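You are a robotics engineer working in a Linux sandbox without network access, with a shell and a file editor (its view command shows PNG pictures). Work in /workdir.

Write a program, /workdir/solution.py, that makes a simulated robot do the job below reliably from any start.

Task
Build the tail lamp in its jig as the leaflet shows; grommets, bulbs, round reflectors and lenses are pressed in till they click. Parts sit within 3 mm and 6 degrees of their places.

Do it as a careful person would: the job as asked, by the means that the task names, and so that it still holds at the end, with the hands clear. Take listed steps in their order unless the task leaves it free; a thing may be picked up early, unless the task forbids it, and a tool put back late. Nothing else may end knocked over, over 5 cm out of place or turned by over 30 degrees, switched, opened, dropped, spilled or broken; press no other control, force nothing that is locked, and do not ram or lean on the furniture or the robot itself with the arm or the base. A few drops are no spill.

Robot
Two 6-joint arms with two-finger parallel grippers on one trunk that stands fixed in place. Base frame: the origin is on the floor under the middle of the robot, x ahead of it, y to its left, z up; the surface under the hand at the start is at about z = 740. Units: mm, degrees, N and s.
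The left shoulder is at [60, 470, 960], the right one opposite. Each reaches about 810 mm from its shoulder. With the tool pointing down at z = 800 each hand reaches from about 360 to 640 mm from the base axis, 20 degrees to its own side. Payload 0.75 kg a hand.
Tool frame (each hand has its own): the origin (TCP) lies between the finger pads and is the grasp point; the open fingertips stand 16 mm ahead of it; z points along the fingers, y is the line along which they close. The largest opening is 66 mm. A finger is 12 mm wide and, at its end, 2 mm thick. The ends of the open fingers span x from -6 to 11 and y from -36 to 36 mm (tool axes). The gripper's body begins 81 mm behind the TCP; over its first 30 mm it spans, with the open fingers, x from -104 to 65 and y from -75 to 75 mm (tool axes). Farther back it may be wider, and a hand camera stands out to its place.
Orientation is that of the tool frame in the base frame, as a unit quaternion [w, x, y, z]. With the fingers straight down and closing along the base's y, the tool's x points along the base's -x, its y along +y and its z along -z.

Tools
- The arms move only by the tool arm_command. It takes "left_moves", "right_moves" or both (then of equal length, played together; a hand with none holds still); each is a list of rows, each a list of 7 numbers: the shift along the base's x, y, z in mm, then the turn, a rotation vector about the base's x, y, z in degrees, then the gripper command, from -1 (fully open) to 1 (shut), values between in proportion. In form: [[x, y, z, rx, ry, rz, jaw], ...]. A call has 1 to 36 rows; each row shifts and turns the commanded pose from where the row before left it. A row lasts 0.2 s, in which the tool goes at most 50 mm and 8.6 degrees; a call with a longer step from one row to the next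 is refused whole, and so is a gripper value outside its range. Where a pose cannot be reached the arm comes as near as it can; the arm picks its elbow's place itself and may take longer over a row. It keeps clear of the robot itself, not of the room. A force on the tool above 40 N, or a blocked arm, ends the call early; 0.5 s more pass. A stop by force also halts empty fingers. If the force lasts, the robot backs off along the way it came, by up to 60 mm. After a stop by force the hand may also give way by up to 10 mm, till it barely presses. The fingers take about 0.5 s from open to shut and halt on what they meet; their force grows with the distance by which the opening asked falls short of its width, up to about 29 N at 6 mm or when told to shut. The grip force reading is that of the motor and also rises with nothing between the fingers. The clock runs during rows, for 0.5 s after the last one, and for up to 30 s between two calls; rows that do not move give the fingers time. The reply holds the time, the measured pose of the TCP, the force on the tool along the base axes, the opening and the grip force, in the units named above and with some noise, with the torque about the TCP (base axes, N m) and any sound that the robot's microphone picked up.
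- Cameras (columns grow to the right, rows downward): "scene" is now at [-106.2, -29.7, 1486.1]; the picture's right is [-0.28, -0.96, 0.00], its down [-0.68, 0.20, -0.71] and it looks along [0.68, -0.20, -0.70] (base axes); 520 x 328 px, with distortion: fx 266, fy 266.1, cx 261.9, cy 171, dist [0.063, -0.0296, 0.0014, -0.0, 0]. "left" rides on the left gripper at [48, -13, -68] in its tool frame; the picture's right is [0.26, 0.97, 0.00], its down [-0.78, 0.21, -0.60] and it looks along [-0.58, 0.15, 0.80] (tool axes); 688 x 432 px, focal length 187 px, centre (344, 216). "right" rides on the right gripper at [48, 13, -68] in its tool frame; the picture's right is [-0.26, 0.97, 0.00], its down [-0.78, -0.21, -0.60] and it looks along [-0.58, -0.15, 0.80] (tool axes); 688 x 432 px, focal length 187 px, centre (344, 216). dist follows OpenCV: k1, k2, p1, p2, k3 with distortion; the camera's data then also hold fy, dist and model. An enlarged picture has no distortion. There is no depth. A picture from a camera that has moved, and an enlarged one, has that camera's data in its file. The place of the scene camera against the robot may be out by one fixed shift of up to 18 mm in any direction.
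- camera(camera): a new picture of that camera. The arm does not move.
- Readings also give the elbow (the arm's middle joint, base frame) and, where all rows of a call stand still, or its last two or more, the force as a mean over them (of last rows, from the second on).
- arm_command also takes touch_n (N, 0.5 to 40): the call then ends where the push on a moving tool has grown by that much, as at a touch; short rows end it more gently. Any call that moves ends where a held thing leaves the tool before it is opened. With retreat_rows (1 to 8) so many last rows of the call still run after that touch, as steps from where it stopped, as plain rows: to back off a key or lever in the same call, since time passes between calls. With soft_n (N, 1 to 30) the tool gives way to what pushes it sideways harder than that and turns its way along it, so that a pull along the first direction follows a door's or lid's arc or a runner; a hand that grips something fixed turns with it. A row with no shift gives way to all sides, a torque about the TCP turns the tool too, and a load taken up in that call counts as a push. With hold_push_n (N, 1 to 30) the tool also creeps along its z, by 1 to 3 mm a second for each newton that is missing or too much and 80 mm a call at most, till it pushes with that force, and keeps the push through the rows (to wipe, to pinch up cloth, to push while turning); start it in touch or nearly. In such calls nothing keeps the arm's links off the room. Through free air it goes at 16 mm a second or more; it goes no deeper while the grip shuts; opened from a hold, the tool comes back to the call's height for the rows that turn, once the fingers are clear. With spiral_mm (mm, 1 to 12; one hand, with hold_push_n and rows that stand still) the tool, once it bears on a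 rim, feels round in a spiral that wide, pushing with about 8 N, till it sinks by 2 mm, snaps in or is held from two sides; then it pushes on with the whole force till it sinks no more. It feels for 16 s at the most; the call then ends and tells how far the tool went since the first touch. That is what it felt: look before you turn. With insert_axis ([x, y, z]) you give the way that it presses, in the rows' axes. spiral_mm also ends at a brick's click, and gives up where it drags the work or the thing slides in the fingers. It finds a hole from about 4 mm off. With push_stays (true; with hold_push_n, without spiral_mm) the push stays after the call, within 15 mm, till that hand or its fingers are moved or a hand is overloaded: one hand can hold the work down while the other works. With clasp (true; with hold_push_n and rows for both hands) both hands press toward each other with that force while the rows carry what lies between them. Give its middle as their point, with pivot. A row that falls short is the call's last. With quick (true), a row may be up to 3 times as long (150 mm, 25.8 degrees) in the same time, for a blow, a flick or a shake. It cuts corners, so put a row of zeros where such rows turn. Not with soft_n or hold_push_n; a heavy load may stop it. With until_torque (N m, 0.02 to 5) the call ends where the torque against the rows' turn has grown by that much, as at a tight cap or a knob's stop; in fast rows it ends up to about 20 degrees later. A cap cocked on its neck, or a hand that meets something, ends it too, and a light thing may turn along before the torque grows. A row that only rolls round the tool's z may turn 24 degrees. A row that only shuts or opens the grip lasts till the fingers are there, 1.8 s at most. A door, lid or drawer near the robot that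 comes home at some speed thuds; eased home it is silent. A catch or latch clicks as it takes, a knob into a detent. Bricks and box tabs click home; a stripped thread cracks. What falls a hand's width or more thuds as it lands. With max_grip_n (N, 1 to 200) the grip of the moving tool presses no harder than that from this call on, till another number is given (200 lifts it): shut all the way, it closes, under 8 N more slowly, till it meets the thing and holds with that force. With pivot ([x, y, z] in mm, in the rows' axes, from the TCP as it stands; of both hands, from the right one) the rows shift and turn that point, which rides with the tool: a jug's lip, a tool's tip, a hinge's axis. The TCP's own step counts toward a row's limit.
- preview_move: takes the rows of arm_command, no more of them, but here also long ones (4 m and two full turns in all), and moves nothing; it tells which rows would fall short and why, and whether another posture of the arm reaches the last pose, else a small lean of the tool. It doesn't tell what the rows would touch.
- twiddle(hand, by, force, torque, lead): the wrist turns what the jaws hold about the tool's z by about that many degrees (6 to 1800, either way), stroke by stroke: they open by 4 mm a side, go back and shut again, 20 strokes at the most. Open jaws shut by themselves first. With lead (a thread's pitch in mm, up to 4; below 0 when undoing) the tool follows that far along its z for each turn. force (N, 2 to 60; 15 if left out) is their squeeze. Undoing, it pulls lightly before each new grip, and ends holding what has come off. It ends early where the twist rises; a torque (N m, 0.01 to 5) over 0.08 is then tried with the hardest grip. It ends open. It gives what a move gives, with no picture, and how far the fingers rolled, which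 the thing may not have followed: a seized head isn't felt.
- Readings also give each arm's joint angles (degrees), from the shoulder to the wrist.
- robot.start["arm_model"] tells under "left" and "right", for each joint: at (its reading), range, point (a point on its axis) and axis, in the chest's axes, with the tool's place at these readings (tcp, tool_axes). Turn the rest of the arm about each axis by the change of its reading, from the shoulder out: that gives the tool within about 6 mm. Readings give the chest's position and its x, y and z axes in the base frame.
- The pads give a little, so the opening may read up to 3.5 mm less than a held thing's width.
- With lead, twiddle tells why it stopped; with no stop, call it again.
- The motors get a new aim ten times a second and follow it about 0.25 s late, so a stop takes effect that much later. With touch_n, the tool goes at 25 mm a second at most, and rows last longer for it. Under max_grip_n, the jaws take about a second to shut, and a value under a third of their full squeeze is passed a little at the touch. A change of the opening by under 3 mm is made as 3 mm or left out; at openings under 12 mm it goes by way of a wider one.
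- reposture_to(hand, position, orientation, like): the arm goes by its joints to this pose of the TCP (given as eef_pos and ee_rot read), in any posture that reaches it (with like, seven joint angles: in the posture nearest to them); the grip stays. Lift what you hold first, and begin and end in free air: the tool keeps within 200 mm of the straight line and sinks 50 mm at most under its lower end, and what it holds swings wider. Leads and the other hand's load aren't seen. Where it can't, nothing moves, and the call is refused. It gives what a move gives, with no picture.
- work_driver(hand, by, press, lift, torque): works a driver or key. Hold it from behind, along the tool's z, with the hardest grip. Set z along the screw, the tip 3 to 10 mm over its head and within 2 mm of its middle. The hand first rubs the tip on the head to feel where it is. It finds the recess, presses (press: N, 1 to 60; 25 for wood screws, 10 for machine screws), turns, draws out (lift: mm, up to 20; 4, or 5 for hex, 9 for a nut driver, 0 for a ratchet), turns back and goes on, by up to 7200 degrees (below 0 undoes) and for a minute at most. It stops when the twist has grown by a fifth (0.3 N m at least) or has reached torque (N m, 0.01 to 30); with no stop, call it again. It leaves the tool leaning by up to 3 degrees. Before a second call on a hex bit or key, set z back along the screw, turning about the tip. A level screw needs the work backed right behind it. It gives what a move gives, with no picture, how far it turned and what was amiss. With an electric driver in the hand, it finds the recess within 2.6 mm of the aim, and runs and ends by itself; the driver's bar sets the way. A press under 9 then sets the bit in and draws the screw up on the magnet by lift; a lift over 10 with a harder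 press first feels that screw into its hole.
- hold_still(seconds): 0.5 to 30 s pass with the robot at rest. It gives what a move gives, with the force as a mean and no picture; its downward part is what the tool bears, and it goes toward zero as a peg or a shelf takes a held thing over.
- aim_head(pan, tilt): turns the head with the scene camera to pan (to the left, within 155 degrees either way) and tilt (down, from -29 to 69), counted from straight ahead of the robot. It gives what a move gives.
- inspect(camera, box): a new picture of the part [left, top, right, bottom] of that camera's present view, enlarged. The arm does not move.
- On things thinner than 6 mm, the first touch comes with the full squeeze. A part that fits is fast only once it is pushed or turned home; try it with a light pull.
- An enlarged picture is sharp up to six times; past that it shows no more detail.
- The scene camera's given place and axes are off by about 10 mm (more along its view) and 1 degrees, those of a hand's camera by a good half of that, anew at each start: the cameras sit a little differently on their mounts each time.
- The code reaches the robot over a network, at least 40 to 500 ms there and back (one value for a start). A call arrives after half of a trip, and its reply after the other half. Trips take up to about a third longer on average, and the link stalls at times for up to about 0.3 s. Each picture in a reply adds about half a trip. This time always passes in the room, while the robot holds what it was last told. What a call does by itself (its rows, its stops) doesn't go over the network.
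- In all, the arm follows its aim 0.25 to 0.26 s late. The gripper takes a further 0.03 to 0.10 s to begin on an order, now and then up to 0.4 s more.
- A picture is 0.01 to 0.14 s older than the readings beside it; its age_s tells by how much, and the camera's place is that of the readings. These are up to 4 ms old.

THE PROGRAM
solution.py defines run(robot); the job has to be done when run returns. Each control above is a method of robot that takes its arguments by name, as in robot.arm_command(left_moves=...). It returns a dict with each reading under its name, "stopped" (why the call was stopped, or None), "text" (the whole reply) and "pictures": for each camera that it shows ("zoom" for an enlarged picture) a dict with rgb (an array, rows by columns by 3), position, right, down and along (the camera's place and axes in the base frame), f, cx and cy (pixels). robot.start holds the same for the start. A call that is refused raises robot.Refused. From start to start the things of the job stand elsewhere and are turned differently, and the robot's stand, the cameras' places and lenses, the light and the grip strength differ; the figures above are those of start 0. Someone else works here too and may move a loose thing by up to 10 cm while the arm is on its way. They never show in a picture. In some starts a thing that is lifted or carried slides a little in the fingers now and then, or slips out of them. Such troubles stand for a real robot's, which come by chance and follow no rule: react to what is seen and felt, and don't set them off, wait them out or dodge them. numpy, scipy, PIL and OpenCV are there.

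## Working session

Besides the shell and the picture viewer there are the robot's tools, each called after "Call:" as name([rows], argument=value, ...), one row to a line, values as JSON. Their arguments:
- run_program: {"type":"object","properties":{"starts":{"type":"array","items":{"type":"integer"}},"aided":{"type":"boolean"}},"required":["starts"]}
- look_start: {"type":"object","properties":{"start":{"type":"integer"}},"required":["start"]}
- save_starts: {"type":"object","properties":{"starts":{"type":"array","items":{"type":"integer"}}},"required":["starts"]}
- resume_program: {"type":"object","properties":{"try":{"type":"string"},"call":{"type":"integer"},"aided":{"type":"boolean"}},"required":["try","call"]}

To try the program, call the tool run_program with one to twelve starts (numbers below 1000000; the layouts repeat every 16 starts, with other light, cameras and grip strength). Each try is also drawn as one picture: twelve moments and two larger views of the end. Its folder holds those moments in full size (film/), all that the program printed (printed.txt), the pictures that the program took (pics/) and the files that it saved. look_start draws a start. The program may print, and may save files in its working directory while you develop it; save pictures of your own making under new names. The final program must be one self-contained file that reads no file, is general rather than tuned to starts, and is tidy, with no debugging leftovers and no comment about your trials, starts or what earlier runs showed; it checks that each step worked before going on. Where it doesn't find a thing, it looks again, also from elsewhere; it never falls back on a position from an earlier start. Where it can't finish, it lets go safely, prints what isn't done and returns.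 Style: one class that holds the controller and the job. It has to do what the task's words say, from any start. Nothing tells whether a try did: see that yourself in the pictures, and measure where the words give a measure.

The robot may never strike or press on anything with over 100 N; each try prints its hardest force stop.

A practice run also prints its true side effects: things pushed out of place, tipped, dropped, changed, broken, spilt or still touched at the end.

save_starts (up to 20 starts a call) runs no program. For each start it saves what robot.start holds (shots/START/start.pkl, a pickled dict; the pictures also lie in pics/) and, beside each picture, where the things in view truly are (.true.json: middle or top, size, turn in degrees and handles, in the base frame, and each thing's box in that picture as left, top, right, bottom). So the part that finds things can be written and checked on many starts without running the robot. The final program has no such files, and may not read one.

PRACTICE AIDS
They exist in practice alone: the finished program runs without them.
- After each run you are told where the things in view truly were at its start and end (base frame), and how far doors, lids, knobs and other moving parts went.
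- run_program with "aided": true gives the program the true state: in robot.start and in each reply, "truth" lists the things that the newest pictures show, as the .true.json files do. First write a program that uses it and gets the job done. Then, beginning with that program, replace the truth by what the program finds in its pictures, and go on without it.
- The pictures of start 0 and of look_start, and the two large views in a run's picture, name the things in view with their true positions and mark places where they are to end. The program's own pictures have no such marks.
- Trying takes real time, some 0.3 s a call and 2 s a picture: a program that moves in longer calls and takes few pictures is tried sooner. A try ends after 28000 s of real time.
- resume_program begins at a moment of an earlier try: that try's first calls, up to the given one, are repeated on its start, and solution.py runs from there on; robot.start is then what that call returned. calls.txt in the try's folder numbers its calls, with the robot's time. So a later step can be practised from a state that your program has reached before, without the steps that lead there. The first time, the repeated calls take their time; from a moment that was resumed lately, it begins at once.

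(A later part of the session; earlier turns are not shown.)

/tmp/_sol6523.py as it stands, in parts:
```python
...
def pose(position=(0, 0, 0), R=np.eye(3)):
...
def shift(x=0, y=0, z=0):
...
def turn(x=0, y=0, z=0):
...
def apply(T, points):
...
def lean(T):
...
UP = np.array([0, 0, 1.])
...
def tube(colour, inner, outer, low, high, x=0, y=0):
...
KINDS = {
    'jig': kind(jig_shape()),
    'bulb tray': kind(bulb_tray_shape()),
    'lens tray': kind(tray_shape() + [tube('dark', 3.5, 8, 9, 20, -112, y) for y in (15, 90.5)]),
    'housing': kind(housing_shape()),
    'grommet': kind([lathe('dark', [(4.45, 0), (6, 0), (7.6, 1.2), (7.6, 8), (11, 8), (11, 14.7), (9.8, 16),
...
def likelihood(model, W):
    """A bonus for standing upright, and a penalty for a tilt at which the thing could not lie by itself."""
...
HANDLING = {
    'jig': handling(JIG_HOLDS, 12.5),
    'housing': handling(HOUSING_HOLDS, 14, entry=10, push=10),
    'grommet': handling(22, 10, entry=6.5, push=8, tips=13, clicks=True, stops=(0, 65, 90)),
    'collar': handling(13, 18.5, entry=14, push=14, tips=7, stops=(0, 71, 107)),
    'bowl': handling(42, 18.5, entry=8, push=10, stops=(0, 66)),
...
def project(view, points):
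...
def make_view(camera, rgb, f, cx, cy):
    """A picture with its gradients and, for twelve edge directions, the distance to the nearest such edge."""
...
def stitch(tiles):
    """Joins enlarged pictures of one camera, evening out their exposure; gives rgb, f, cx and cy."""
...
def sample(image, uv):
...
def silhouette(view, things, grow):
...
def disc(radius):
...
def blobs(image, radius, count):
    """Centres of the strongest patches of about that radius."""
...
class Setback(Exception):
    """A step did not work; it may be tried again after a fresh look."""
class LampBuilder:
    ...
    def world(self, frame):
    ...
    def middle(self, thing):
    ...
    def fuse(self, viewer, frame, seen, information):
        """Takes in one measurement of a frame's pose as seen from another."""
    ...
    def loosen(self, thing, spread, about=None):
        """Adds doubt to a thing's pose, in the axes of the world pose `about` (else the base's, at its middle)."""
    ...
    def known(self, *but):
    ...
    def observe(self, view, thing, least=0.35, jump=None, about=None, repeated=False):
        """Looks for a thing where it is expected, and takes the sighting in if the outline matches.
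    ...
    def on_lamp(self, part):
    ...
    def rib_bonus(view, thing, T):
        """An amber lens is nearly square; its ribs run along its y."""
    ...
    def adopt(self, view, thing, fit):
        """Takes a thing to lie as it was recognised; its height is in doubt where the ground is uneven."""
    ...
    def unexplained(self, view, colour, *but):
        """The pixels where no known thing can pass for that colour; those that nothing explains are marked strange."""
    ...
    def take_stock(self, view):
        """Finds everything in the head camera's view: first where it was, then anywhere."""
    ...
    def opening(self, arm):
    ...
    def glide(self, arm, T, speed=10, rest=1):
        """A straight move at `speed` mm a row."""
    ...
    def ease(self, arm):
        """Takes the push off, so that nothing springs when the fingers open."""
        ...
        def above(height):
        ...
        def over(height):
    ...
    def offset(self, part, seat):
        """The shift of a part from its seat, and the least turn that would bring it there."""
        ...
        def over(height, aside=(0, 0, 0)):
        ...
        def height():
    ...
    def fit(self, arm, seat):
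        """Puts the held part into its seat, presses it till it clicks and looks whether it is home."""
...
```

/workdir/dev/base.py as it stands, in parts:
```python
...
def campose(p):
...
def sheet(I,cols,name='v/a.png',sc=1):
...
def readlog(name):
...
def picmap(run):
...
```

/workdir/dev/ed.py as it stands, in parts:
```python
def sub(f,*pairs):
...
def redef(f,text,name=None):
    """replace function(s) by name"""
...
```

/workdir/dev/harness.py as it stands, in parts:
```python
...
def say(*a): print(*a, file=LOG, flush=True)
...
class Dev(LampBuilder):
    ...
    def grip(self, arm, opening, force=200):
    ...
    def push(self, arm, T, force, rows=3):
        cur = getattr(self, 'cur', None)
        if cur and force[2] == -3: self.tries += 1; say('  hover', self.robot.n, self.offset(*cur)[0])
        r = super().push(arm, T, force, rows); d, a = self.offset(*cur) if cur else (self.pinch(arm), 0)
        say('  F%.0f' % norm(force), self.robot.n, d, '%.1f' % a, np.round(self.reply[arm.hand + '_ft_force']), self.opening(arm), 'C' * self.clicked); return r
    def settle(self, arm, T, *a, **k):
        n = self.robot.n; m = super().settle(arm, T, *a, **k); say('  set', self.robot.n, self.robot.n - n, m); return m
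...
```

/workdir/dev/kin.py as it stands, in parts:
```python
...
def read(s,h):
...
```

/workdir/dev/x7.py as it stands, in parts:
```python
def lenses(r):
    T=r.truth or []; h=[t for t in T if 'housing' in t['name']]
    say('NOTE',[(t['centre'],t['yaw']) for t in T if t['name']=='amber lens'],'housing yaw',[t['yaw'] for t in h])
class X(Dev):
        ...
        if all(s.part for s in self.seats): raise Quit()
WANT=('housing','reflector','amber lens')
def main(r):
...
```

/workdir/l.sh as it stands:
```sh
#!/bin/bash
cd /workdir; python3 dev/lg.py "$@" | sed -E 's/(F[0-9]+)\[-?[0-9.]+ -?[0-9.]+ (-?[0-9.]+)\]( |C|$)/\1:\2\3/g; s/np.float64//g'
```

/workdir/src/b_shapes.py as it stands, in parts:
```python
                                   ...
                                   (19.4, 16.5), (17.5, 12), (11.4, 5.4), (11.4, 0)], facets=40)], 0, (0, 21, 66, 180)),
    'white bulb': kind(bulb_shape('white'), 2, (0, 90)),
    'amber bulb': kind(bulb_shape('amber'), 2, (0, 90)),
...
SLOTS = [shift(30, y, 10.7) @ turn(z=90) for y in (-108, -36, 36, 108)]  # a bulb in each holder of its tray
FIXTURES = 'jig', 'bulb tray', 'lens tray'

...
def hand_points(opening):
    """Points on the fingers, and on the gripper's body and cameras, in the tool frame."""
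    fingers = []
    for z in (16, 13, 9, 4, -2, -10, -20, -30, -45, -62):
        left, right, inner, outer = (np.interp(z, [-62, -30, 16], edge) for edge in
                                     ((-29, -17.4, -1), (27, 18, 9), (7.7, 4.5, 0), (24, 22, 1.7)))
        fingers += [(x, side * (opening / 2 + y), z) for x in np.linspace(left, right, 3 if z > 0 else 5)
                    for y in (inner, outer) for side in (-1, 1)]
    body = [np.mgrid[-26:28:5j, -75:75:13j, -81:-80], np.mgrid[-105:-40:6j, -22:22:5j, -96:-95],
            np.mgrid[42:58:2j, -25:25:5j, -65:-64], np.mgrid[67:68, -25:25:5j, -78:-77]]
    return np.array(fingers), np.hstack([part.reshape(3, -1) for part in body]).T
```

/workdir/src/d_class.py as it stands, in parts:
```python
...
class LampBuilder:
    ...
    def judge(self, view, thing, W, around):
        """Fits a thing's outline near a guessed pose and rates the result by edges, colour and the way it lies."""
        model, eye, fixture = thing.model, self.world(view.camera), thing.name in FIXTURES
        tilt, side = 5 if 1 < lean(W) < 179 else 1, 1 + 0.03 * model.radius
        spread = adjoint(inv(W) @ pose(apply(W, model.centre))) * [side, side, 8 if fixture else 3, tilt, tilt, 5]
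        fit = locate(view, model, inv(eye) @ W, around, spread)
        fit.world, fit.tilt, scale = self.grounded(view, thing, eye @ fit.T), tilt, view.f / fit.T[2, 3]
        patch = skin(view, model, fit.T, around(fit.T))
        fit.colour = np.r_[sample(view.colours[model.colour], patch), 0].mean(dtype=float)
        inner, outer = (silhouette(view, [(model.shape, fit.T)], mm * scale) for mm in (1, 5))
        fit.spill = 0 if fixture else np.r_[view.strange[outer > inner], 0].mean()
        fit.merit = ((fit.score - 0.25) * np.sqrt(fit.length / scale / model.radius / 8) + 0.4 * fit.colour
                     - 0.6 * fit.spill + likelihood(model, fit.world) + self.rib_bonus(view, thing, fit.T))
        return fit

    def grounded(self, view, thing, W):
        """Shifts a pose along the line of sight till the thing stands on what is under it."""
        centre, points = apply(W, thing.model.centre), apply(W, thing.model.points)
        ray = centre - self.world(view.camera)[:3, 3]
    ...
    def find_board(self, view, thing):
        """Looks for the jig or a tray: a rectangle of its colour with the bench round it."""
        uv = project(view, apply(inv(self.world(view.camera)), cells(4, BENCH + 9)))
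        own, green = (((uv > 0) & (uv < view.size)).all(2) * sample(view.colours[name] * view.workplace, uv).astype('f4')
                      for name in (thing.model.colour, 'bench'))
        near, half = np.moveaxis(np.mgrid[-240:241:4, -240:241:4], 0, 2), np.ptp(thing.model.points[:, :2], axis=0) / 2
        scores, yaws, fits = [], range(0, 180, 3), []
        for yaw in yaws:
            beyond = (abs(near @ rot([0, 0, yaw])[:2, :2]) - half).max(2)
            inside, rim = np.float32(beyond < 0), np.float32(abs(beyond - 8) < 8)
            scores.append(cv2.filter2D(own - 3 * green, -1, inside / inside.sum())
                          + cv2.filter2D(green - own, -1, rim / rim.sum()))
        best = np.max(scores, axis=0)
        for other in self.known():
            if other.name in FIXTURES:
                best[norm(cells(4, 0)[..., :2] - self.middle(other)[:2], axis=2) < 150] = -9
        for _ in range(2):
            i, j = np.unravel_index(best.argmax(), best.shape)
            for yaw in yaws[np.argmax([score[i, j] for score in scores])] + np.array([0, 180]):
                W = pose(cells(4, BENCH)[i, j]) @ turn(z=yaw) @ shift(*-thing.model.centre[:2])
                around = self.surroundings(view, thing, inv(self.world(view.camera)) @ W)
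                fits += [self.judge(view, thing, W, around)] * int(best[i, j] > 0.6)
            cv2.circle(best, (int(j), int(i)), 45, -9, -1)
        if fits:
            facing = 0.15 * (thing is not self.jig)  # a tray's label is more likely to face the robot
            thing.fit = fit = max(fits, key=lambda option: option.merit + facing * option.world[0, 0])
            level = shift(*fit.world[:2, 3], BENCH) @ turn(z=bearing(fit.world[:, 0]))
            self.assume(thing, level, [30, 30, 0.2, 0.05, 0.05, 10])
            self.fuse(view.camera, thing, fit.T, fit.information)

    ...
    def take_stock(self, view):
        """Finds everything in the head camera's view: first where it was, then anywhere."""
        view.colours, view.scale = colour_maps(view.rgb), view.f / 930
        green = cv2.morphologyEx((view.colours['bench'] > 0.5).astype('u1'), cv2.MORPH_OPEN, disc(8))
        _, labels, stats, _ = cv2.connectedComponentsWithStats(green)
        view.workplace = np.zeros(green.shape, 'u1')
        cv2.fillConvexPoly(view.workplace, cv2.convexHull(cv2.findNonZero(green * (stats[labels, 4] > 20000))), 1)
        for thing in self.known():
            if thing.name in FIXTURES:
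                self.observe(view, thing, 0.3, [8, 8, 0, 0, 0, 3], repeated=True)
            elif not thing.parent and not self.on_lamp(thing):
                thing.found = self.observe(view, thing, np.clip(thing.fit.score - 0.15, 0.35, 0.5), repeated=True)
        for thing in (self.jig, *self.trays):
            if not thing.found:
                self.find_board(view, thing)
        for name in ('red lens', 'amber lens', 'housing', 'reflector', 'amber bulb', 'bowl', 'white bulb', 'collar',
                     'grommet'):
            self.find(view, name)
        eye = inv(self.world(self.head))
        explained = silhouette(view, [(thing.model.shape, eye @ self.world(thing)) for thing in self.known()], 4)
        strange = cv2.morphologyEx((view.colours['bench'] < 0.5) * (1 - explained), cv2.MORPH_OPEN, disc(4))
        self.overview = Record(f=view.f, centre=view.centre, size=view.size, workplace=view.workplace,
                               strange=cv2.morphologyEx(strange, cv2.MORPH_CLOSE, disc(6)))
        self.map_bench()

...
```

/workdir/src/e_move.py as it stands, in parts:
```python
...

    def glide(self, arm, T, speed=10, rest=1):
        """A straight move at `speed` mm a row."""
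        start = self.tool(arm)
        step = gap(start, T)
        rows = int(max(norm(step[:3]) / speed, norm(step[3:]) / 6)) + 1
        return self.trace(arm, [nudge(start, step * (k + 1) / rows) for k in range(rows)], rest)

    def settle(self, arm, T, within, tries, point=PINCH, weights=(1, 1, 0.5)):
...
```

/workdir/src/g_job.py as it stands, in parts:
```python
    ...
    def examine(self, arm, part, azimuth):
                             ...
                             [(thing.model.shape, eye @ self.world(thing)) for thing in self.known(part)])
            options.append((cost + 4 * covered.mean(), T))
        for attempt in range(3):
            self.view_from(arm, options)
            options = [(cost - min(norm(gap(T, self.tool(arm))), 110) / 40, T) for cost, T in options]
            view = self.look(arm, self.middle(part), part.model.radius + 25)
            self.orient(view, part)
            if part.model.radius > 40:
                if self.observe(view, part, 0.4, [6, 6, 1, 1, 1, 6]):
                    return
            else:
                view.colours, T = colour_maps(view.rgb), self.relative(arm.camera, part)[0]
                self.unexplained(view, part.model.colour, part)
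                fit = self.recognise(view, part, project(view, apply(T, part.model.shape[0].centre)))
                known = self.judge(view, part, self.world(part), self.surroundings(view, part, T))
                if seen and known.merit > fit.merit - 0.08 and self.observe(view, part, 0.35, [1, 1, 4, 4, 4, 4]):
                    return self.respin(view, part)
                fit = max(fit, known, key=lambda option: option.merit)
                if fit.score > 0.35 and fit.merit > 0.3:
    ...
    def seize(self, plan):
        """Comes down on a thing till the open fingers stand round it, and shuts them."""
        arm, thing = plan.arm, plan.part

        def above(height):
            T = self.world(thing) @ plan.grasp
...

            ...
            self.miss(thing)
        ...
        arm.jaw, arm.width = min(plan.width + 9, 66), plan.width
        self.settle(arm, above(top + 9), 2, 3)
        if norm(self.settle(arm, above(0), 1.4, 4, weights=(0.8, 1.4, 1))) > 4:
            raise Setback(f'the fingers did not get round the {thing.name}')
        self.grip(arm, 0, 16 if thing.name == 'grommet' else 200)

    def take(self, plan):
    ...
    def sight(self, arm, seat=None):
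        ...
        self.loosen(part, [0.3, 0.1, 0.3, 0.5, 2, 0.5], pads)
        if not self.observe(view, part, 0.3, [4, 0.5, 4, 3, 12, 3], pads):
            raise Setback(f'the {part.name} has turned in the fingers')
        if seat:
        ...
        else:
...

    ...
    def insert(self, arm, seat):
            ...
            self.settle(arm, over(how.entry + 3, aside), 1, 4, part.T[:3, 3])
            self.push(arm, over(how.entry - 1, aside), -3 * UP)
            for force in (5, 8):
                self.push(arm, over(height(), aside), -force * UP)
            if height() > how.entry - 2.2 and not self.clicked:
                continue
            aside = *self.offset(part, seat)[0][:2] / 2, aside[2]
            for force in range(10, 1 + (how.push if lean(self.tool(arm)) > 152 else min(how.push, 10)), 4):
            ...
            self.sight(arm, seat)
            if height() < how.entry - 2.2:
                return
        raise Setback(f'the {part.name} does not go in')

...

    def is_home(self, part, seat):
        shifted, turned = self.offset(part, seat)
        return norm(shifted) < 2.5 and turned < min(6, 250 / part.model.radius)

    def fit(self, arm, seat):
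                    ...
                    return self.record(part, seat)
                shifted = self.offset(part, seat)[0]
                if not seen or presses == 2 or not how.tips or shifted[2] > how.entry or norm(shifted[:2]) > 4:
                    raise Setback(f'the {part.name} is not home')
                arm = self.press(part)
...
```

View /tmp/m.png

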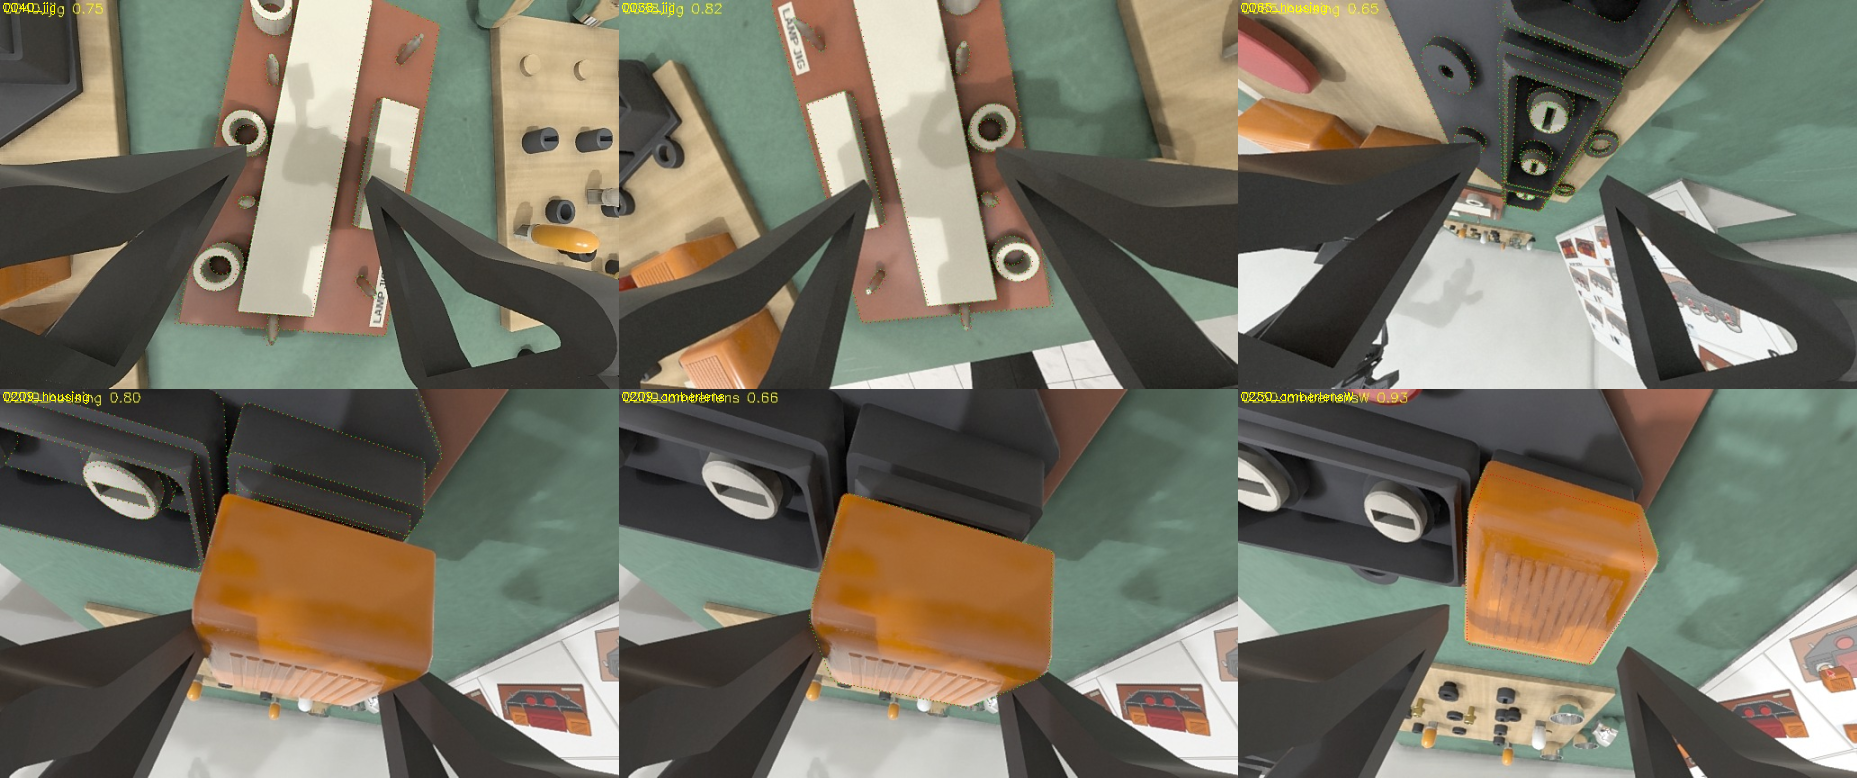

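```bash
cd /workdir && python3 dev/calls.py 024 30 64 72; ./l.sh 024 30 72 110 v | grep -E 'TAKE' | cut -c1-500;  grep -h '  set' runs/024_start*/dbg.txt | python3 -c "
import sys,numpy as np
A=np.array([[float(x) for x in l.replace('[',' ').replace(']',' ').split()[2:]] for l in sys.stdin]); print(len(A),np.bincount(A[:,0].astype(int)),np.percentile(abs(A[:,1:]),[50,80,95],axis=0))"; python3 dev/calls.py 024 28 205 225
```

```text
64 l t147.3 8 [ -2.3 -79.9 -55.2] jaw 66  -> [605.4 193.7 811.2] F [-0. -1.  2.] op 65.9 0.1  
65 inspect
66 l t149.3 3 [  1.2   2.8 -18.6] jaw 65  -> [604.6 194.7 792. ] F [ 1. -1.  2.] op 65.9 0.0  
67 l t150.4 2 [ 2.8 -1.2  5.1] jaw 65  -> [604.2 194.7 792.1] F [-9.  3.  0.] op 65.9 0.0  
68 l t151.8 3 [  0.2  -0.9 -19.2] jaw 65  -> [607.6 193.5 783.7] F [-6.  3.  9.] op 65.9 0.1  
69 l t153.2 3 [-6.8 -2.5 -5.3] jaw 65  -> [607.8 193.5 783.6] F [ 0.  0. 11.] op 65.9 0.1  
70 l t154.5 3 [-2.   1.  -2.8] jaw 65  -> [607.5 193.5 783.6] F [-4.  2.  9.] op 65.6 0.0  
71 l t155.8 3 [-0.6  0.7 -1.3] jaw 65  -> [607.6 193.4 783.4] F [-2.  2. 12.] op 65.8 0.0  
72 l t157.2 3 [11.3  0.2 57.9] jaw 65  -> [605.7 195.5 804.1] F [ 5. -2. -2.] op 65.9 0.0  
TAKE housing left w56 cost 1.6 gtilt 30 slant 30 seat [0 0] stop None see 85 housing sc 0.64 [-0.2 0.1 0.5 0.3 0.1 0] see 85 housing sc 0.63 [-0.2 0 0.5 0.2 0 0] set 88 3 [-1.8 1.7 -3.4] set 92 4 [1.6 -0.4 0.3] grip 93 55.5 32.6 see 96 housing sc 0.64 [-1.1 0.1 0.7 0.2 0.1 -0.3] see 96 housing sc 0.64 [-1 0.2 0.7 0.2 0.1 -0.3] see 96 jig sc 0.00 [0 0 0 0 0 0] see 96 jig sc 0.00 [0 0 0 0 0 0] see 97 jig sc 0.41 [-0.6 0.6 0.5 0.2 0.1 -0.2] see 97 housing sc 0.29 [1.2 0.3 -0.5 0.1 0.5 0.1] inhand 9
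201 [ 0 55 63 38 45] [[0.6 0.6 1. ]
 [1.4 1.2 3. ]
 [2.6 2.2 6.5]]
205 l t336.8 23 [  68.1 -183.3   36.7] jaw 0  -> [488.  -31.7 852.3] F [-2.  2.  0.] op 56.8 32.8  
206 inspect
207 l t338.7 3 [ -0.5  -6.5 -12.9] jaw 0  -> [491.1 -32.7 837.5] F [-8.  7.  0.] op 56.8 33.5  
208 l t339.8 2 [-0.2 -0.4 -0.5] jaw 0  -> [491.6 -34.1 837.1] F [-6.  5.  1.] op 56.8 32.6  
209 inspect
210 l t341.6 2 [-2.5  0.8 -9.4] jaw 0  -> [490.8 -34.5 831.5] F [2. 0. 2.] op 56.8 33.0  
211 l t343.0 4 [ 2.   2.8 -8.1] jaw 0  -> [490.6 -34.5 828.8] F [-8.  7.  6.] op 56.8 33.3  
212 l t344.4 4 [ 3.8  8.6 -2.7] jaw 0  -> [490.6 -34.5 828.8] F [ 1. -4.  7.] op 56.8 33.0  
213 l t345.8 4 [ 0.4  4.8 -6.8] jaw 0  -> [490.4 -32.9 827.6] F [ 4. -8.  8.] op 56.8 33.1  
214 l t347.0 2 [  0.8 -14.3  26. ] jaw 0  -> [490.  -35.6 832.8] F [-4.  3.  1.] op 56.8 32.7  
215 l t348.0 2 [-3.4 -1.1  2. ] jaw 0  -> [489.6 -35.4 831.6] F [ 5. -5. -1.] op 56.8 33.0  
216 l t349.4 4 [ -2.    5.4 -25. ] jaw 0  -> [490.5 -33.4 827. ] F [-6.  5.  8.] op 56.8 33.3  
217 l t350.8 4 [ 5.4  3.3 -0.2] jaw 0  -> [490.6 -33.6 827.1] F [-4.  4. 10.] op 56.8 32.8  
218 l t352.2 4 [ -0.5   6.7 -11.6] jaw 0  -> [490.3 -34.2 827.4] F [-6.  2. 12.] op 56.8 33.2  
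219 l t353.2 2 [ -0.  -13.3  43.5] jaw 0  -> [489.3 -33.4 828.4] F [10. -7. -3.] op 56.8 33.0  
220 l t354.2 2 [-2.1 -5.7  6.9] jaw 0  -> [489.6 -33.9 830.8] F [ 0.  0. -2.] op 56.8 32.9  
221 inspect
222 l t355.9 2 [ -1.2   0.3 -17.1] jaw 0  -> [491.5 -36.1 834.5] F [-8.  7.  1.] op 56.8 33.0  
223 l t356.9 2 [ 3.8  3.3 -0.7] jaw 0  -> [490.8 -36.8 832.8] F [-8.  7. -0.] op 56.8 33.0  
224 l t357.9 2 [-1.   1.9 -2.1] jaw 0  -> [490.4 -35.  828.5] F [-3.  4.  0.] op 56.8 33.1  
225 l t358.9 2 [-1.  -5.1  9.6] jaw 0  -> [492.3 -37.  836.1] F [ 2. -2. -0.] op 56.8 33.2  
```

View /workdir/runs/024_start17/o/0011_survey.jpg

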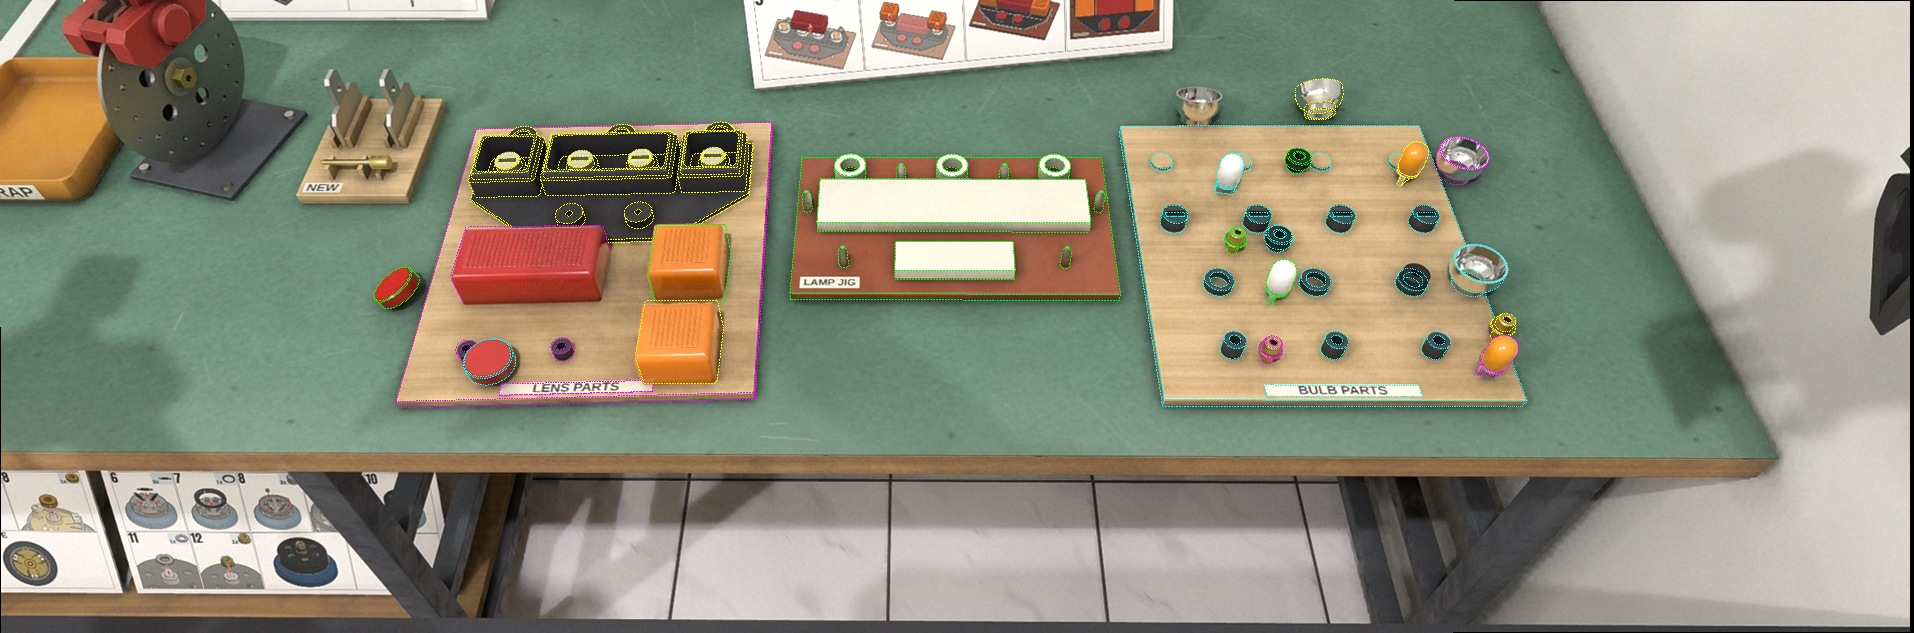

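```bash
cd /workdir && for s in 16 17 19 29 30; do ./l.sh 024 $s | grep -vE '^(NOTE|@|SLID|$)' | sed -E 's/ (t=|cost|seat|stop None).*//; s/hover [0-9]+ //; s/amber lens/AL/; s/reflector/RF/' | tr '\n' '|' | cut -c1-1500; echo;  grep -h ^TAKE runs/024_start$s/dbg.txt | grep -o 'slant [0-9]*' | tr '\n' ' '; echo; done
```

```text
TAKE housing left w17|[-0.9 0 10.3] F3:5.9 F5:2.5 F8:1.3 F10:1.3 DONE housing tries 1|TAKE RF left w38|[1 -1.2 12.7] F3:3.9 F5:3.1 F8:3 F10:3 F14:2.8 F18:1.6C DONE RF tries 1 C|TAKE RF left w38|[-0.1 0.1 11.9] F3:4.6 F5:4.5 F8:4.3 F10:4.4 F14:4.2 F18:2.9C DONE RF tries 1 C|TAKE AL left w58|[0.9 -2.7 12.4] F3:3.8 F5:2.7 F8:-0.1 F10:-0.3|PRESS 178 [0.2 -0.4 -0.5] 0.2 F4:827.8 F10:827.7 F16:827.3 F22:826.7C slant 9 left DONE AL tries 1 C|TAKE AL right w56|[-0.2 -0.6 8.4] F3:7.8 F5:7.9 F8:6.6|[-0.6 0.4 10.5] F3:6.2 F5:6.2 F8:5.9|[1 -0.9 11] F3:4.7 F5:4.2 F8:3.9 F10:3.5|PRESS 235 [0.7 0.2 -0.3] 1.1 F4:828.3 F10:828.2 F16:827.9 F22:827.2C slant 5 right DONE AL tries 3 C|END quit|

slant 15 slant 8 slant 10 slant 15 slant 30 
TAKE housing left w17|[0 1.6 9.7] F3:10.9 F5:7.7 F8:6.1 F10:5 DONE housing tries 1|TAKE RF left w38|[0.6 0.7 11.7] F3:5.4 F5:3.2 F8:3.1 F10:3 F14:3 F18:3 F22:2.4C DONE RF tries 1 C|TAKE RF left w38|[-0.1 -0.2 11.3] F3:3.6 F5:3.2 F8:3.2 F10:3.3 F14:3.2 F18:3 F22:2C DONE RF tries 1 C|TAKE AL left w56|[-0.2 0.4 10.5] F3:2.9 F5:-0.1 F8:-1 F10:-1.3|PRESS 194 [-0.1 -0.4 -0.1] 0.9 F4:827.6 F10:827.5 F16:827 F22:826.4C slant 5 left DONE AL tries 1 C|TAKE AL left w56|[-0.5 -0.1 10.3] F3:4.8 F5:2.5 F8:1.3 F10:1|PRESS 233 [0 -1.2 0.4] 0.4 F4:827.1 F10:827.1 F16:826.8 F22:825.6C slant 1 right DONE AL tries 1 C|END quit|

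slant 15 slant 7 slant 10 slant 7 slant 45 
TAKE amber bulb right w20|TAKE housing left w56|[0.2 -0.5 12.2] F3:4.6 F5:1.2 F8:0.6 F10:0.6 DONE housing tries 1|TAKE RF left w38|[0.7 0 11.9] F3:3.3 F5:2.9 F8:2.8 F10:2.8 F14:2.8 F18:1.8C DONE RF tries 1 C|TAKE RF left w38|TAKE RF right w38|[1.4 0.8 11.9] F3:4.5 F5:3.7 F8:3.5 F10:2.8C DONE RF tries 1 C|TAKE AL left w58|[0.9 0.7 10.3] F3:2.2 F5:-0.5 F8:-0.7 F10:-0.7|PRESS 240 [0.2 -0.2 0] 0.4 F4:827 F10:827 F16:827 F22:826.1C slant 0 left DONE AL tries 1 C|TAKE AL left w56|[0.4 0.4 11.3] F3:5 F5:3.5 F8:2.4 F10:0.1|PRESS 277 [-0.1 -0.4 -0.7] 1.3 F4:828 F10:828 F16:827.8 F22:827.8 F26:827.2C slant 19 left DONE AL tries 1 C|END quit|

slant 4 slant 7 slant 7 slant 37 slant 53 slant 7 slant 23 
TAKE housing left w17|[0 0 12] F3:5.7 F5:3 F8:0.7 F10:0.6 DONE housing tries 1|TAKE RF left w38|[-0.6 0.2 10.6] F3:6.1 F5:2.8 F8:2.5 F10:2.2 F14:2 F18:0.9C DONE RF tries 1 C|TAKE RF left w38|TAKE RF left w38|[-0.5 0.1 10.3] F3:6.8 F5:2.7 F8:1.8 F10:0.5C DONE RF tries 1 C|TAKE AL left w56|[0.1 0 10.6] F3:3.8 F5:0.6 F8:-1 F10:-1.2|PRESS 208 [0.1 -0.5 -2.2] 0.7 F4:826.8 F10:826.9 F16:826.7 F22:825.4C slant 0 left DONE AL tries 1 C|TAKE AL left w56|[-0.4 0.5 11.4] F3:4.9 F5:4.4 F8:1.2 F10:0.8|PRESS 247 [1 -0.2 0.4] 1.4 F4:828.8 F10:828.6 F16:828.1 F22:827.5C slant 9 right DONE AL tries 1 C|END quit|

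slant 15 slant 10 slant 38 slant 45 slant 7 slant 37 
TAKE housing left w56|SETBACK 71 the fingers did not get round the housing survey 81 missing []|TAKE housing left w56|[-1.2 -1.6 12.6] F3:7.2 F5:5.8 F8:5.5 F10:5.4 DONE housing tries 1|TAKE RF left w38|[0.3 -0.1 11.1] F3:4.3 F5:2.9 F8:2.8 F10:2.7|PRESS 141 [0 0.1 2.2] 0.2 F4:791.2 F10:791.1 F16:789.9C slant 1 right DONE RF tries 1 C|TAKE RF left w38|[0.2 0.5 10.7] F3:4.4 F5:2.6 F8:2.5 F10:2.5|PRESS 183 [0.1 0 2.4] 0.1 F4:791.8 F10:791.6 F16:791.4 F22:790.4C slant 0 right DONE RF tries 1 C|TAKE AL left w58|[0.5 -0.2 10.5] F3:2.8 F5:0.1 F8:0 F10:0|PRESS 221 [-0.1 -0.3 -0.5] 0.2 F4:826.7 F10:826.9 F16:826.9 F22:825.9C slant 10 left DONE AL tries 1 C|TAKE AL right w56|[-0.5 0.4 10.3] F3:7.9 F5:8 F8:7.6|[0.5 -0.4 9.2] F3:4.9 F5:1.8 F8:1.3 F10:1.2|PRESS 262 [0.6 0.1 0.7] 0.9 F4:829.5 F10:829.3 F16:829 F22:828.7 F26:828.4C slant 13 right DONE AL tries 2 C|END quit|

slant 30 slant 30 slant 30 slant 37 slant 15 slant 30 
```

```bash
cd /workdir && cat > dev/t23.py <<'EOF'
# survey detection on the pictures of a run: t23.py RUN_startS ...
exec(open('dev/base.py').read())
N={'lamp jig':'jig','lamp housing':'housing','reflector bowl':'bowl','steel collar':'collar','round reflector':'reflector','rubber grommet':'grommet'}
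def surveyed(run,cls=LampBuilder):
    L=readlog(run); P=picmap(run); st=L[0][2]
    for k,p in st['pictures'].items(): p['rgb']=np.zeros((328,520,3) if k=='scene' else (432,688,3))
    tiles=[dict(L[i][2]['pictures']['zoom'],rgb=cv2.imread(P[i])[:,:,::-1]) for i in sorted(P)[:8]]
    b=cls(Record(start=st)); b.head.T=campose(tiles[0]); v=make_view(b.head,*stitch(tiles)); b.take_stock(v); return b,v,st.get('truth') or []
if __name__=='__main__':
  for run in sys.argv[1:]:
    t0=time.time(); b,v,tr=surveyed(run); out=[]
    if tr: j=tr[0]; b.fuse(None,b.jig,pose(j['centre'])@turn(z=j['yaw'])@pose(-b.jig.model.centre),np.diag([4,4,0,0,0,4.]))
    for t in tr:
        n=N.get(t['name'],t['name']); c=[x for x in b.known() if x.name==n]
        if n not in KINDS or not c: continue
        x=min(c,key=lambda x:norm(b.middle(x)-t['centre'])); W=b.world(x); d=b.middle(x)-t['centre']
        if norm(d)>8 or abs(lean(W)-t['tilt'])>8: out.append('%s%s d%s tilt %d/%d sc %.2f'%(n,t['centre'][:2],d.round(),lean(W),t['tilt'],x.fit.score))
    print(run,'%.0fs'%(time.time()-t0),'missing',[x.name for x in b.things if not x.found],'low',['%s %.2f %.2f'%(x.name,x.fit.score,x.fit.merit) for x in b.known() if x.fit.merit<.5],*out,flush=True)
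EOF
cat > /tmp/q.py <<'EOF'
__name__='x'; exec(open('dev/t23.py').read())
class B(LampBuilder):
    def recognise(s,view,thing,pixel):
        f=super().recognise(view,thing,pixel); R.append((thing.name,pixel,f)); return f
I=[]
for run,names in (('024_start17',('grommet','bowl')),('024_start19',('white bulb',)),('024_start29',('grommet',))):
    R=[]; b,v,tr=surveyed(run,B); u=project(v,apply(inv(b.head.T),b.middle(b.trays[0]))).astype(int); im=v.rgb.copy()
    im=cv2.resize(im,None,fx=2,fy=2,interpolation=cv2.INTER_CUBIC)
    for n,p,f in R:
        if n in names: cv2.putText(im,'%s%d/%d'%(n[0],100*f.score,100*f.merit),tuple((2*p).astype(int)+[14,-14]),0,.5,(255,0,0),1); cv2.circle(im,tuple((2*p).astype(int)),2,(255,0,0),-1)
    I.append(im[max(2*u[1]-370,0):2*u[1]+340,2*u[0]-400:2*u[0]+500])
sheet(I,2,'/tmp/m.png',1)
EOF
python3 /tmp/q.py
```

```text
(no output)
```

View /tmp/m.png

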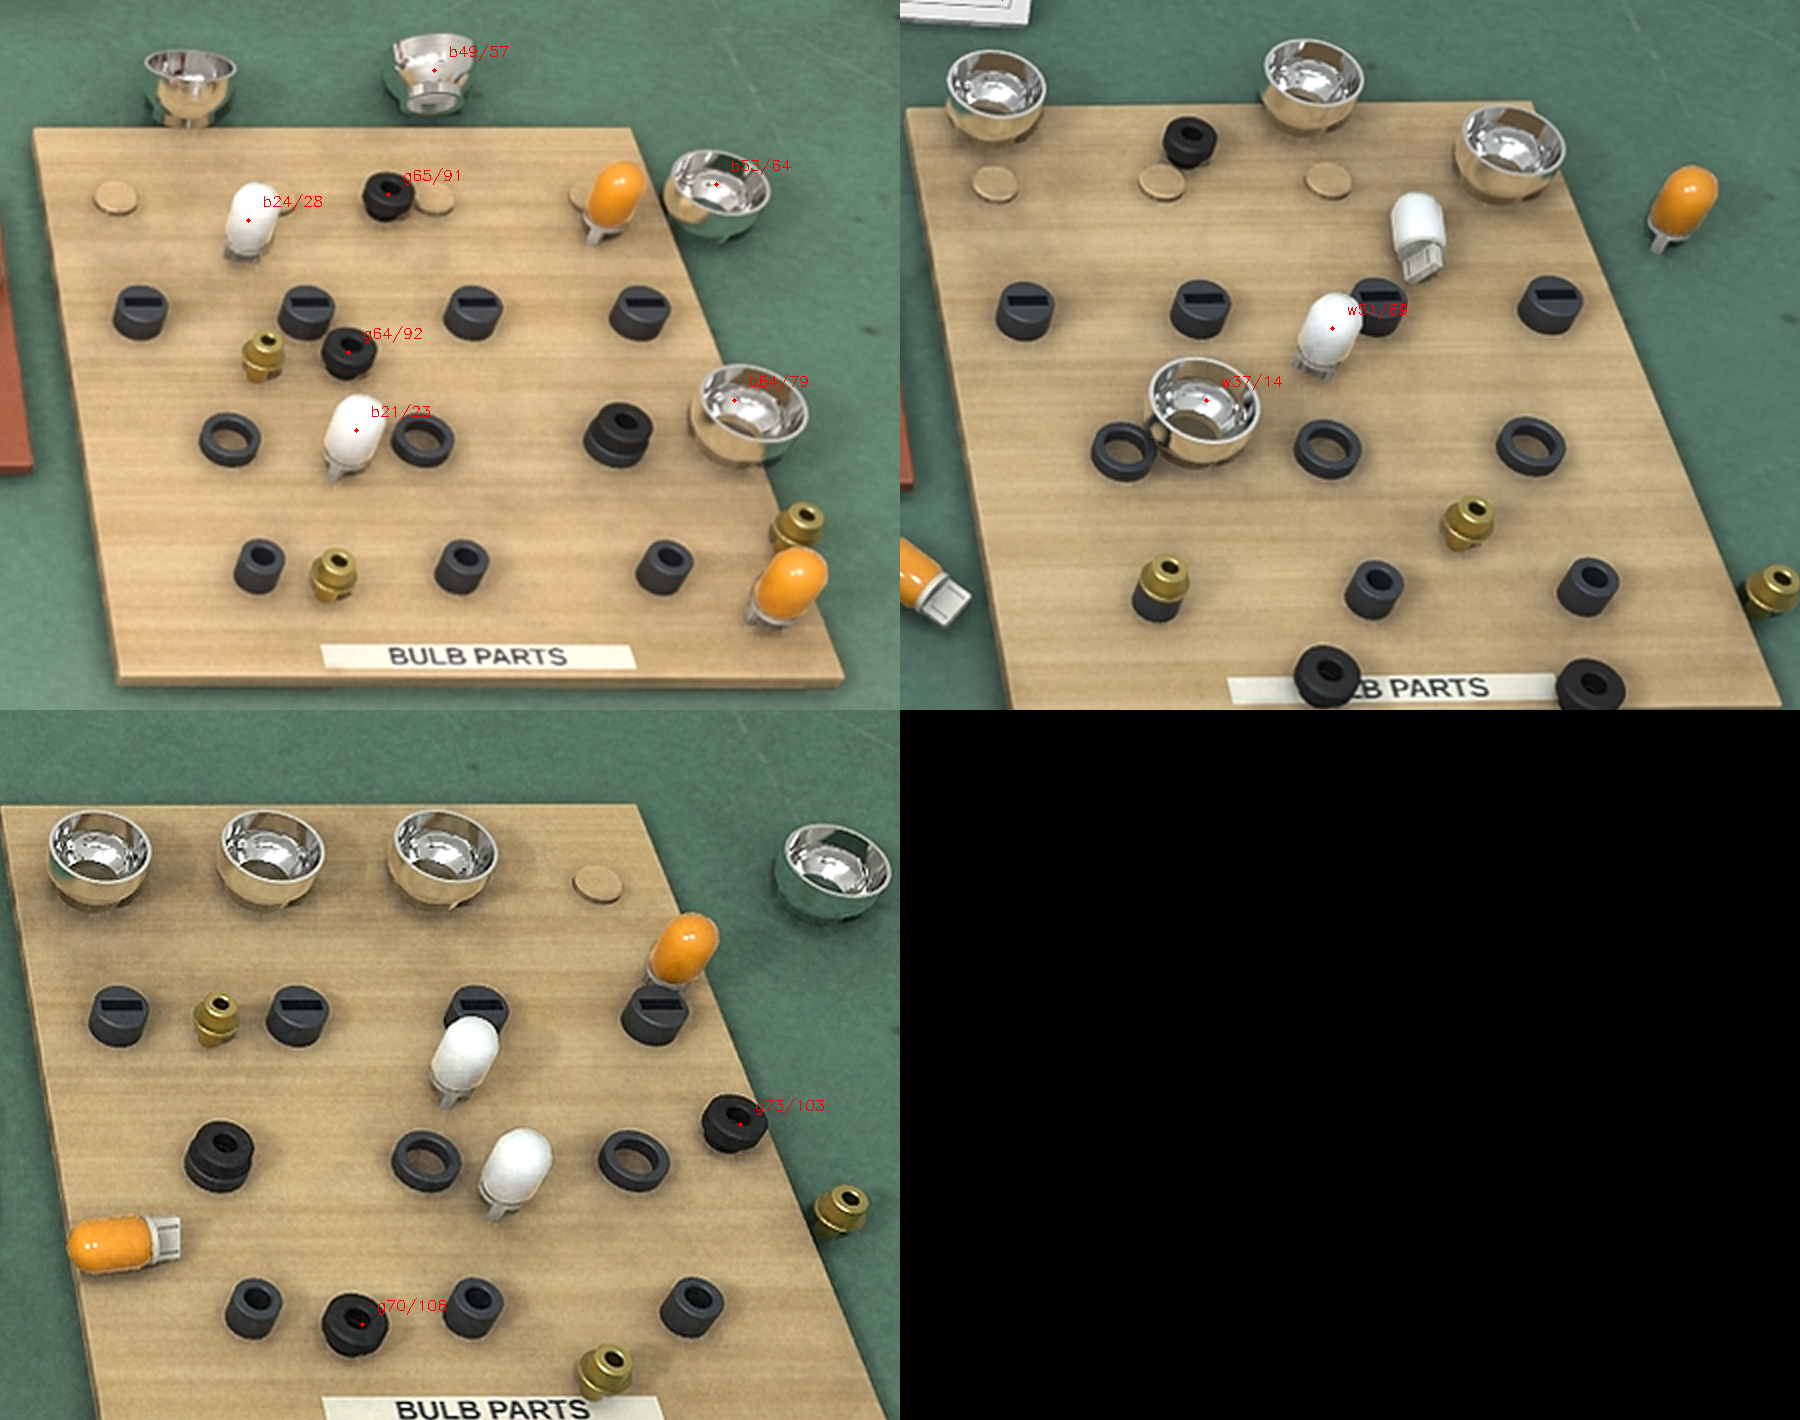

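```bash
cd /workdir && cat > /tmp/e5.py <<'EOF'
exec(open('/workdir/dev/ed.py').read())
sub('b_shapes',"FIXTURES = 'jig'","RINGS = [(-39, y, 12.5) for y in (-80, 0, 80)]  # the middle of each holder for a grommet\nFIXTURES = 'jig'",
"""    for z in (16, 13, 9, 4, -2, -10, -20, -30, -45, -62):
""","""    for z in (*range(16, -15, -3), -19, -24, -30, -40, -50, -62):
""",
"""        fingers += [(x, side * (opening / 2 + y), z) for x in np.linspace(left, right, 3 if z > 0 else 5)
                    for y in (inner, outer) for side in (-1, 1)]
""","""        ring = [(x, y) for x in np.linspace(left, right, 3 if z > 0 else 5) for y in (inner, outer)]
        ring += [(x, (inner + outer) / 2) for x in (left, right) if z < 8]
        fingers += [(x, side * (opening / 2 + y), z) for x, y in ring for side in (-1, 1)]
""")
redef('d_class','''
    def candidates(self, view, name, count):
        """Pixels at which a part of that kind may show: patches of its colour that nothing known accounts for."""
        model, eye = KINDS[name], inv(self.world(view.camera))
        colour = view.colours[model.colour] * self.unexplained(view, model.colour)
        if name == 'bowl':
            colour = np.maximum(colour, 0.7 * view.strange)  # it mirrors all sorts of colours
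        if model.radius < 40:
            bulk = np.ones((int(52 * view.scale),) * 2, 'u1')
            colour *= 1 - cv2.morphologyEx(cv2.dilate(view.strange, disc(2)), cv2.MORPH_OPEN, bulk)
        if view.camera is self.head:
            colour *= silhouette(view, [([tube(None, 0, 340, 0, 30)], eye @ self.world(board))
                                        for board in (self.jig, self.tray(name))], 0)
        pixels = blobs(colour * view.workplace, 0.75 * model.radius * view.scale, count)
        if name == 'grommet':
            holes, heads = (project(view, apply(eye @ self.world(self.tray(name)) @ shift(z=z), RINGS)) for z in (0, 5))
            pixels += list(heads[(sample(view.colours['dark'] * view.workplace, holes) > 0.5)
                                 & ((holes > 0) & (holes < view.size)).all(1)])
        return pixels

    def find(self, view, name, least):
        """Looks all over a view for the missing parts of one kind, and adopts readings of at least that merit."""
        model, tried = KINDS[name], []
        missing = [thing for thing in self.things if thing.name == name and not thing.found]

        def plausible(fit):
            taken = [self.middle(other) for other in self.known() if other.model.radius < 100]
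            taken += [spot for kind_name, spot in self.mirages if kind_name == name and view.camera is self.head]
            return fit.score > 0.3 and fit.merit > least and all(
                norm(apply(fit.world, model.centre) - spot) > 0.7 * model.radius for spot in taken)

        while missing:
            for pixel in self.candidates(view, name, len(missing) + (2 if model.radius > 40 else 6)):
                if all(norm(pixel - fit.pixel) > 0.25 * model.radius * view.scale for fit in tried):
                    tried.append(self.recognise(view, missing[0], pixel))
                    tried[-1].pixel = pixel
                    if plausible(tried[-1]) and tried[-1].merit > 0.7 and tried[-1].spill < 0.15:
                        break
            fits = [fit for fit in tried if plausible(fit)]
            if not fits:
                return
            self.adopt(view, missing.pop(0), max(fits, key=lambda option: option.merit))
''','find')
sub('d_class',"""        for name in ('red lens', 'amber lens', 'housing', 'reflector', 'amber bulb', 'bowl', 'white bulb', 'collar',
                     'grommet'):
            self.find(view, name)
""","""        for name in ('red lens', 'amber lens', 'housing'):
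            self.find(view, name, 0.3)
        for least in (0.6, 0.3):
            for name in ('reflector', 'amber bulb', 'white bulb', 'bowl', 'collar', 'grommet'):
                self.find(view, name, least)
""",
"""                     - 0.6 * fit.spill + likelihood(model, fit.world) + self.rib_bonus(view, thing, fit.T))
        return fit
""","""                     - 0.6 * fit.spill + likelihood(model, fit.world) + self.rib_bonus(view, thing, fit.T))
        if thing.name == 'grommet':  # the trays' taller holders look much like one
            fit.merit -= any(norm(apply(self.world(tray), solid.centre) - apply(fit.world, model.centre)) < 8
                             for tray in self.trays for solid in tray.model.shape if solid.points[:, 2].max() > 18)
        return fit
""")
sub('g_job',"self.find(view, name)","self.find(view, name, 0.35)",
"""                if self.observe(view, part, 0.4, [6, 6, 1, 1, 1, 6]):
                    return
""","""                odd = self.on_lamp(part) or lean(self.world(part)) > 4
                if odd and not seen:
                    self.loosen(part, [6, 6, 10, 6, 6, 4])
                if self.observe(view, part, 0.4, [6, 6, 2, 2, 2, 6]):
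                    if seen or not odd:
                        return
                    seen = True
""",
"""        self.settle(arm, above(top + 9), 2, 3)
        if norm(self.settle(arm, above(0), 1.4, 4, weights=(0.8, 1.4, 1))) > 4:
            raise Setback(f'the fingers did not get round the {thing.name}')
        self.grip(arm, 0, 16 if thing.name == 'grommet' else 200)
""","""        for _ in range(2):
            self.settle(arm, above(top + 9), 2, 3)
            if norm(self.settle(arm, above(0), 1.4, 4, weights=(0.8, 1.4, 1))) < 4:
                return self.grip(arm, 0, 16 if thing.name == 'grommet' else 200)
        raise Setback(f'the fingers did not get round the {thing.name}')
""",
"""        if not self.observe(view, part, 0.3, [4, 0.5, 4, 3, 12, 3], pads):
""","""        if not any(self.observe(view, part, 0.3, [4 * k, 0.5, 4 * k, 3, 12 * k, 3], pads) for k in (1, 2.5)):
""",
"""            self.push(arm, over(how.entry - 1, aside), -3 * UP)
            for force in (5, 8):
                self.push(arm, over(height(), aside), -force * UP)
            if height() > how.entry - 2.2 and not self.clicked:
                continue
""","""            self.glide(arm, over(how.entry - 3, aside), 2.5)
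            for force in (4, 7):
                self.push(arm, over(height() - 1, aside), -force * UP)
            if height() > how.entry - 2.2 and not self.clicked:
                self.ease(arm)
                continue
""",
"""            if height() < how.entry - 2.2:
                return
""","""            if height() < how.entry - 2.2 and self.is_started(part, seat):
                return
""",
"""    def is_home(self, part, seat):
""","""    def is_started(self, part, seat):
        \"\"\"Whether a part stands in its seat straight enough to be pressed home.\"\"\"
        shifted, turned = self.offset(part, seat)
        return shifted[2] < HANDLING[part.name].entry and norm(shifted[:2]) < 3.2 and turned < 330 / part.model.radius

    def is_home(self, part, seat):
""",
"""                shifted = self.offset(part, seat)[0]
                if not seen or presses == 2 or not how.tips or shifted[2] > how.entry or norm(shifted[:2]) > 4:
""","""                if presses == 2 or not (seen and how.tips and self.is_started(part, seat)):
""")
sub('/workdir/dev/harness.py',"        if cur and force[2] == -3: self.tries += 1; say('  hover', self.robot.n, self.offset(*cur)[0])\n","",
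"    def settle(self, arm, T,","""    def glide(self, arm, T, speed=10, rest=1):
        cur = getattr(self, 'cur', None) if speed == 2.5 else None
        if cur: self.tries += 1; say('  hover', self.robot.n, self.offset(*cur)[0])
        r = super().glide(arm, T, speed, rest)
        if cur: d, a = self.offset(*cur); say('  F0', self.robot.n, d, '%.1f' % a, np.round(self.reply[arm.hand + '_ft_force']), self.opening(arm), 'C' * self.clicked)
        return r
    def settle(self, arm, T,""")
EOF
python3 /tmp/e5.py; (python3 dev/t23.py 024_start{16,17,19,20} > /tmp/a.txt 2>&1 & python3 dev/t23.py 024_start{27,28,29,30} > /tmp/b.txt 2>&1; wait; cat /tmp/a.txt /tmp/b.txt)
```

```text
024_start16 39s missing [] low []
024_start17 49s missing [] low ['lens tray 0.55 0.49', 'bowl 0.52 0.47', 'amber bulb 0.38 0.50', 'amber bulb 0.40 0.46']
024_start19 31s missing [] low [] collar[340.0, -479.0] d[-2.  6.  9.] tilt 1/0 sc 0.55
024_start20 29s missing [] low ['bowl 0.50 0.44'] amber bulb[550.0, -446.0] d[-41. 238.  -9.] tilt 77/0 sc 0.63
024_start27 39s missing [] low [] amber bulb[523.0, -230.0] d[ 17.  -7. -11.] tilt 83/0 sc 0.49
024_start28 41s missing [] low []
024_start29 29s missing [] low [] collar[385.0, -480.0] d[-7.  6.  8.] tilt 1/0 sc 0.57 white bulb[445.0, -347.0] d[ 16. -11. -11.] tilt 84/0 sc 0.74
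024_start30 34s missing [] low ['amber bulb 0.35 0.48'] white bulb[664.0, -434.0] d[-14.   3.   9.] tilt 0/0 sc 0.55 red lens[453.0, 264.0] d[ 7.  2. -5.] tilt 0/0 sc 0.66
```

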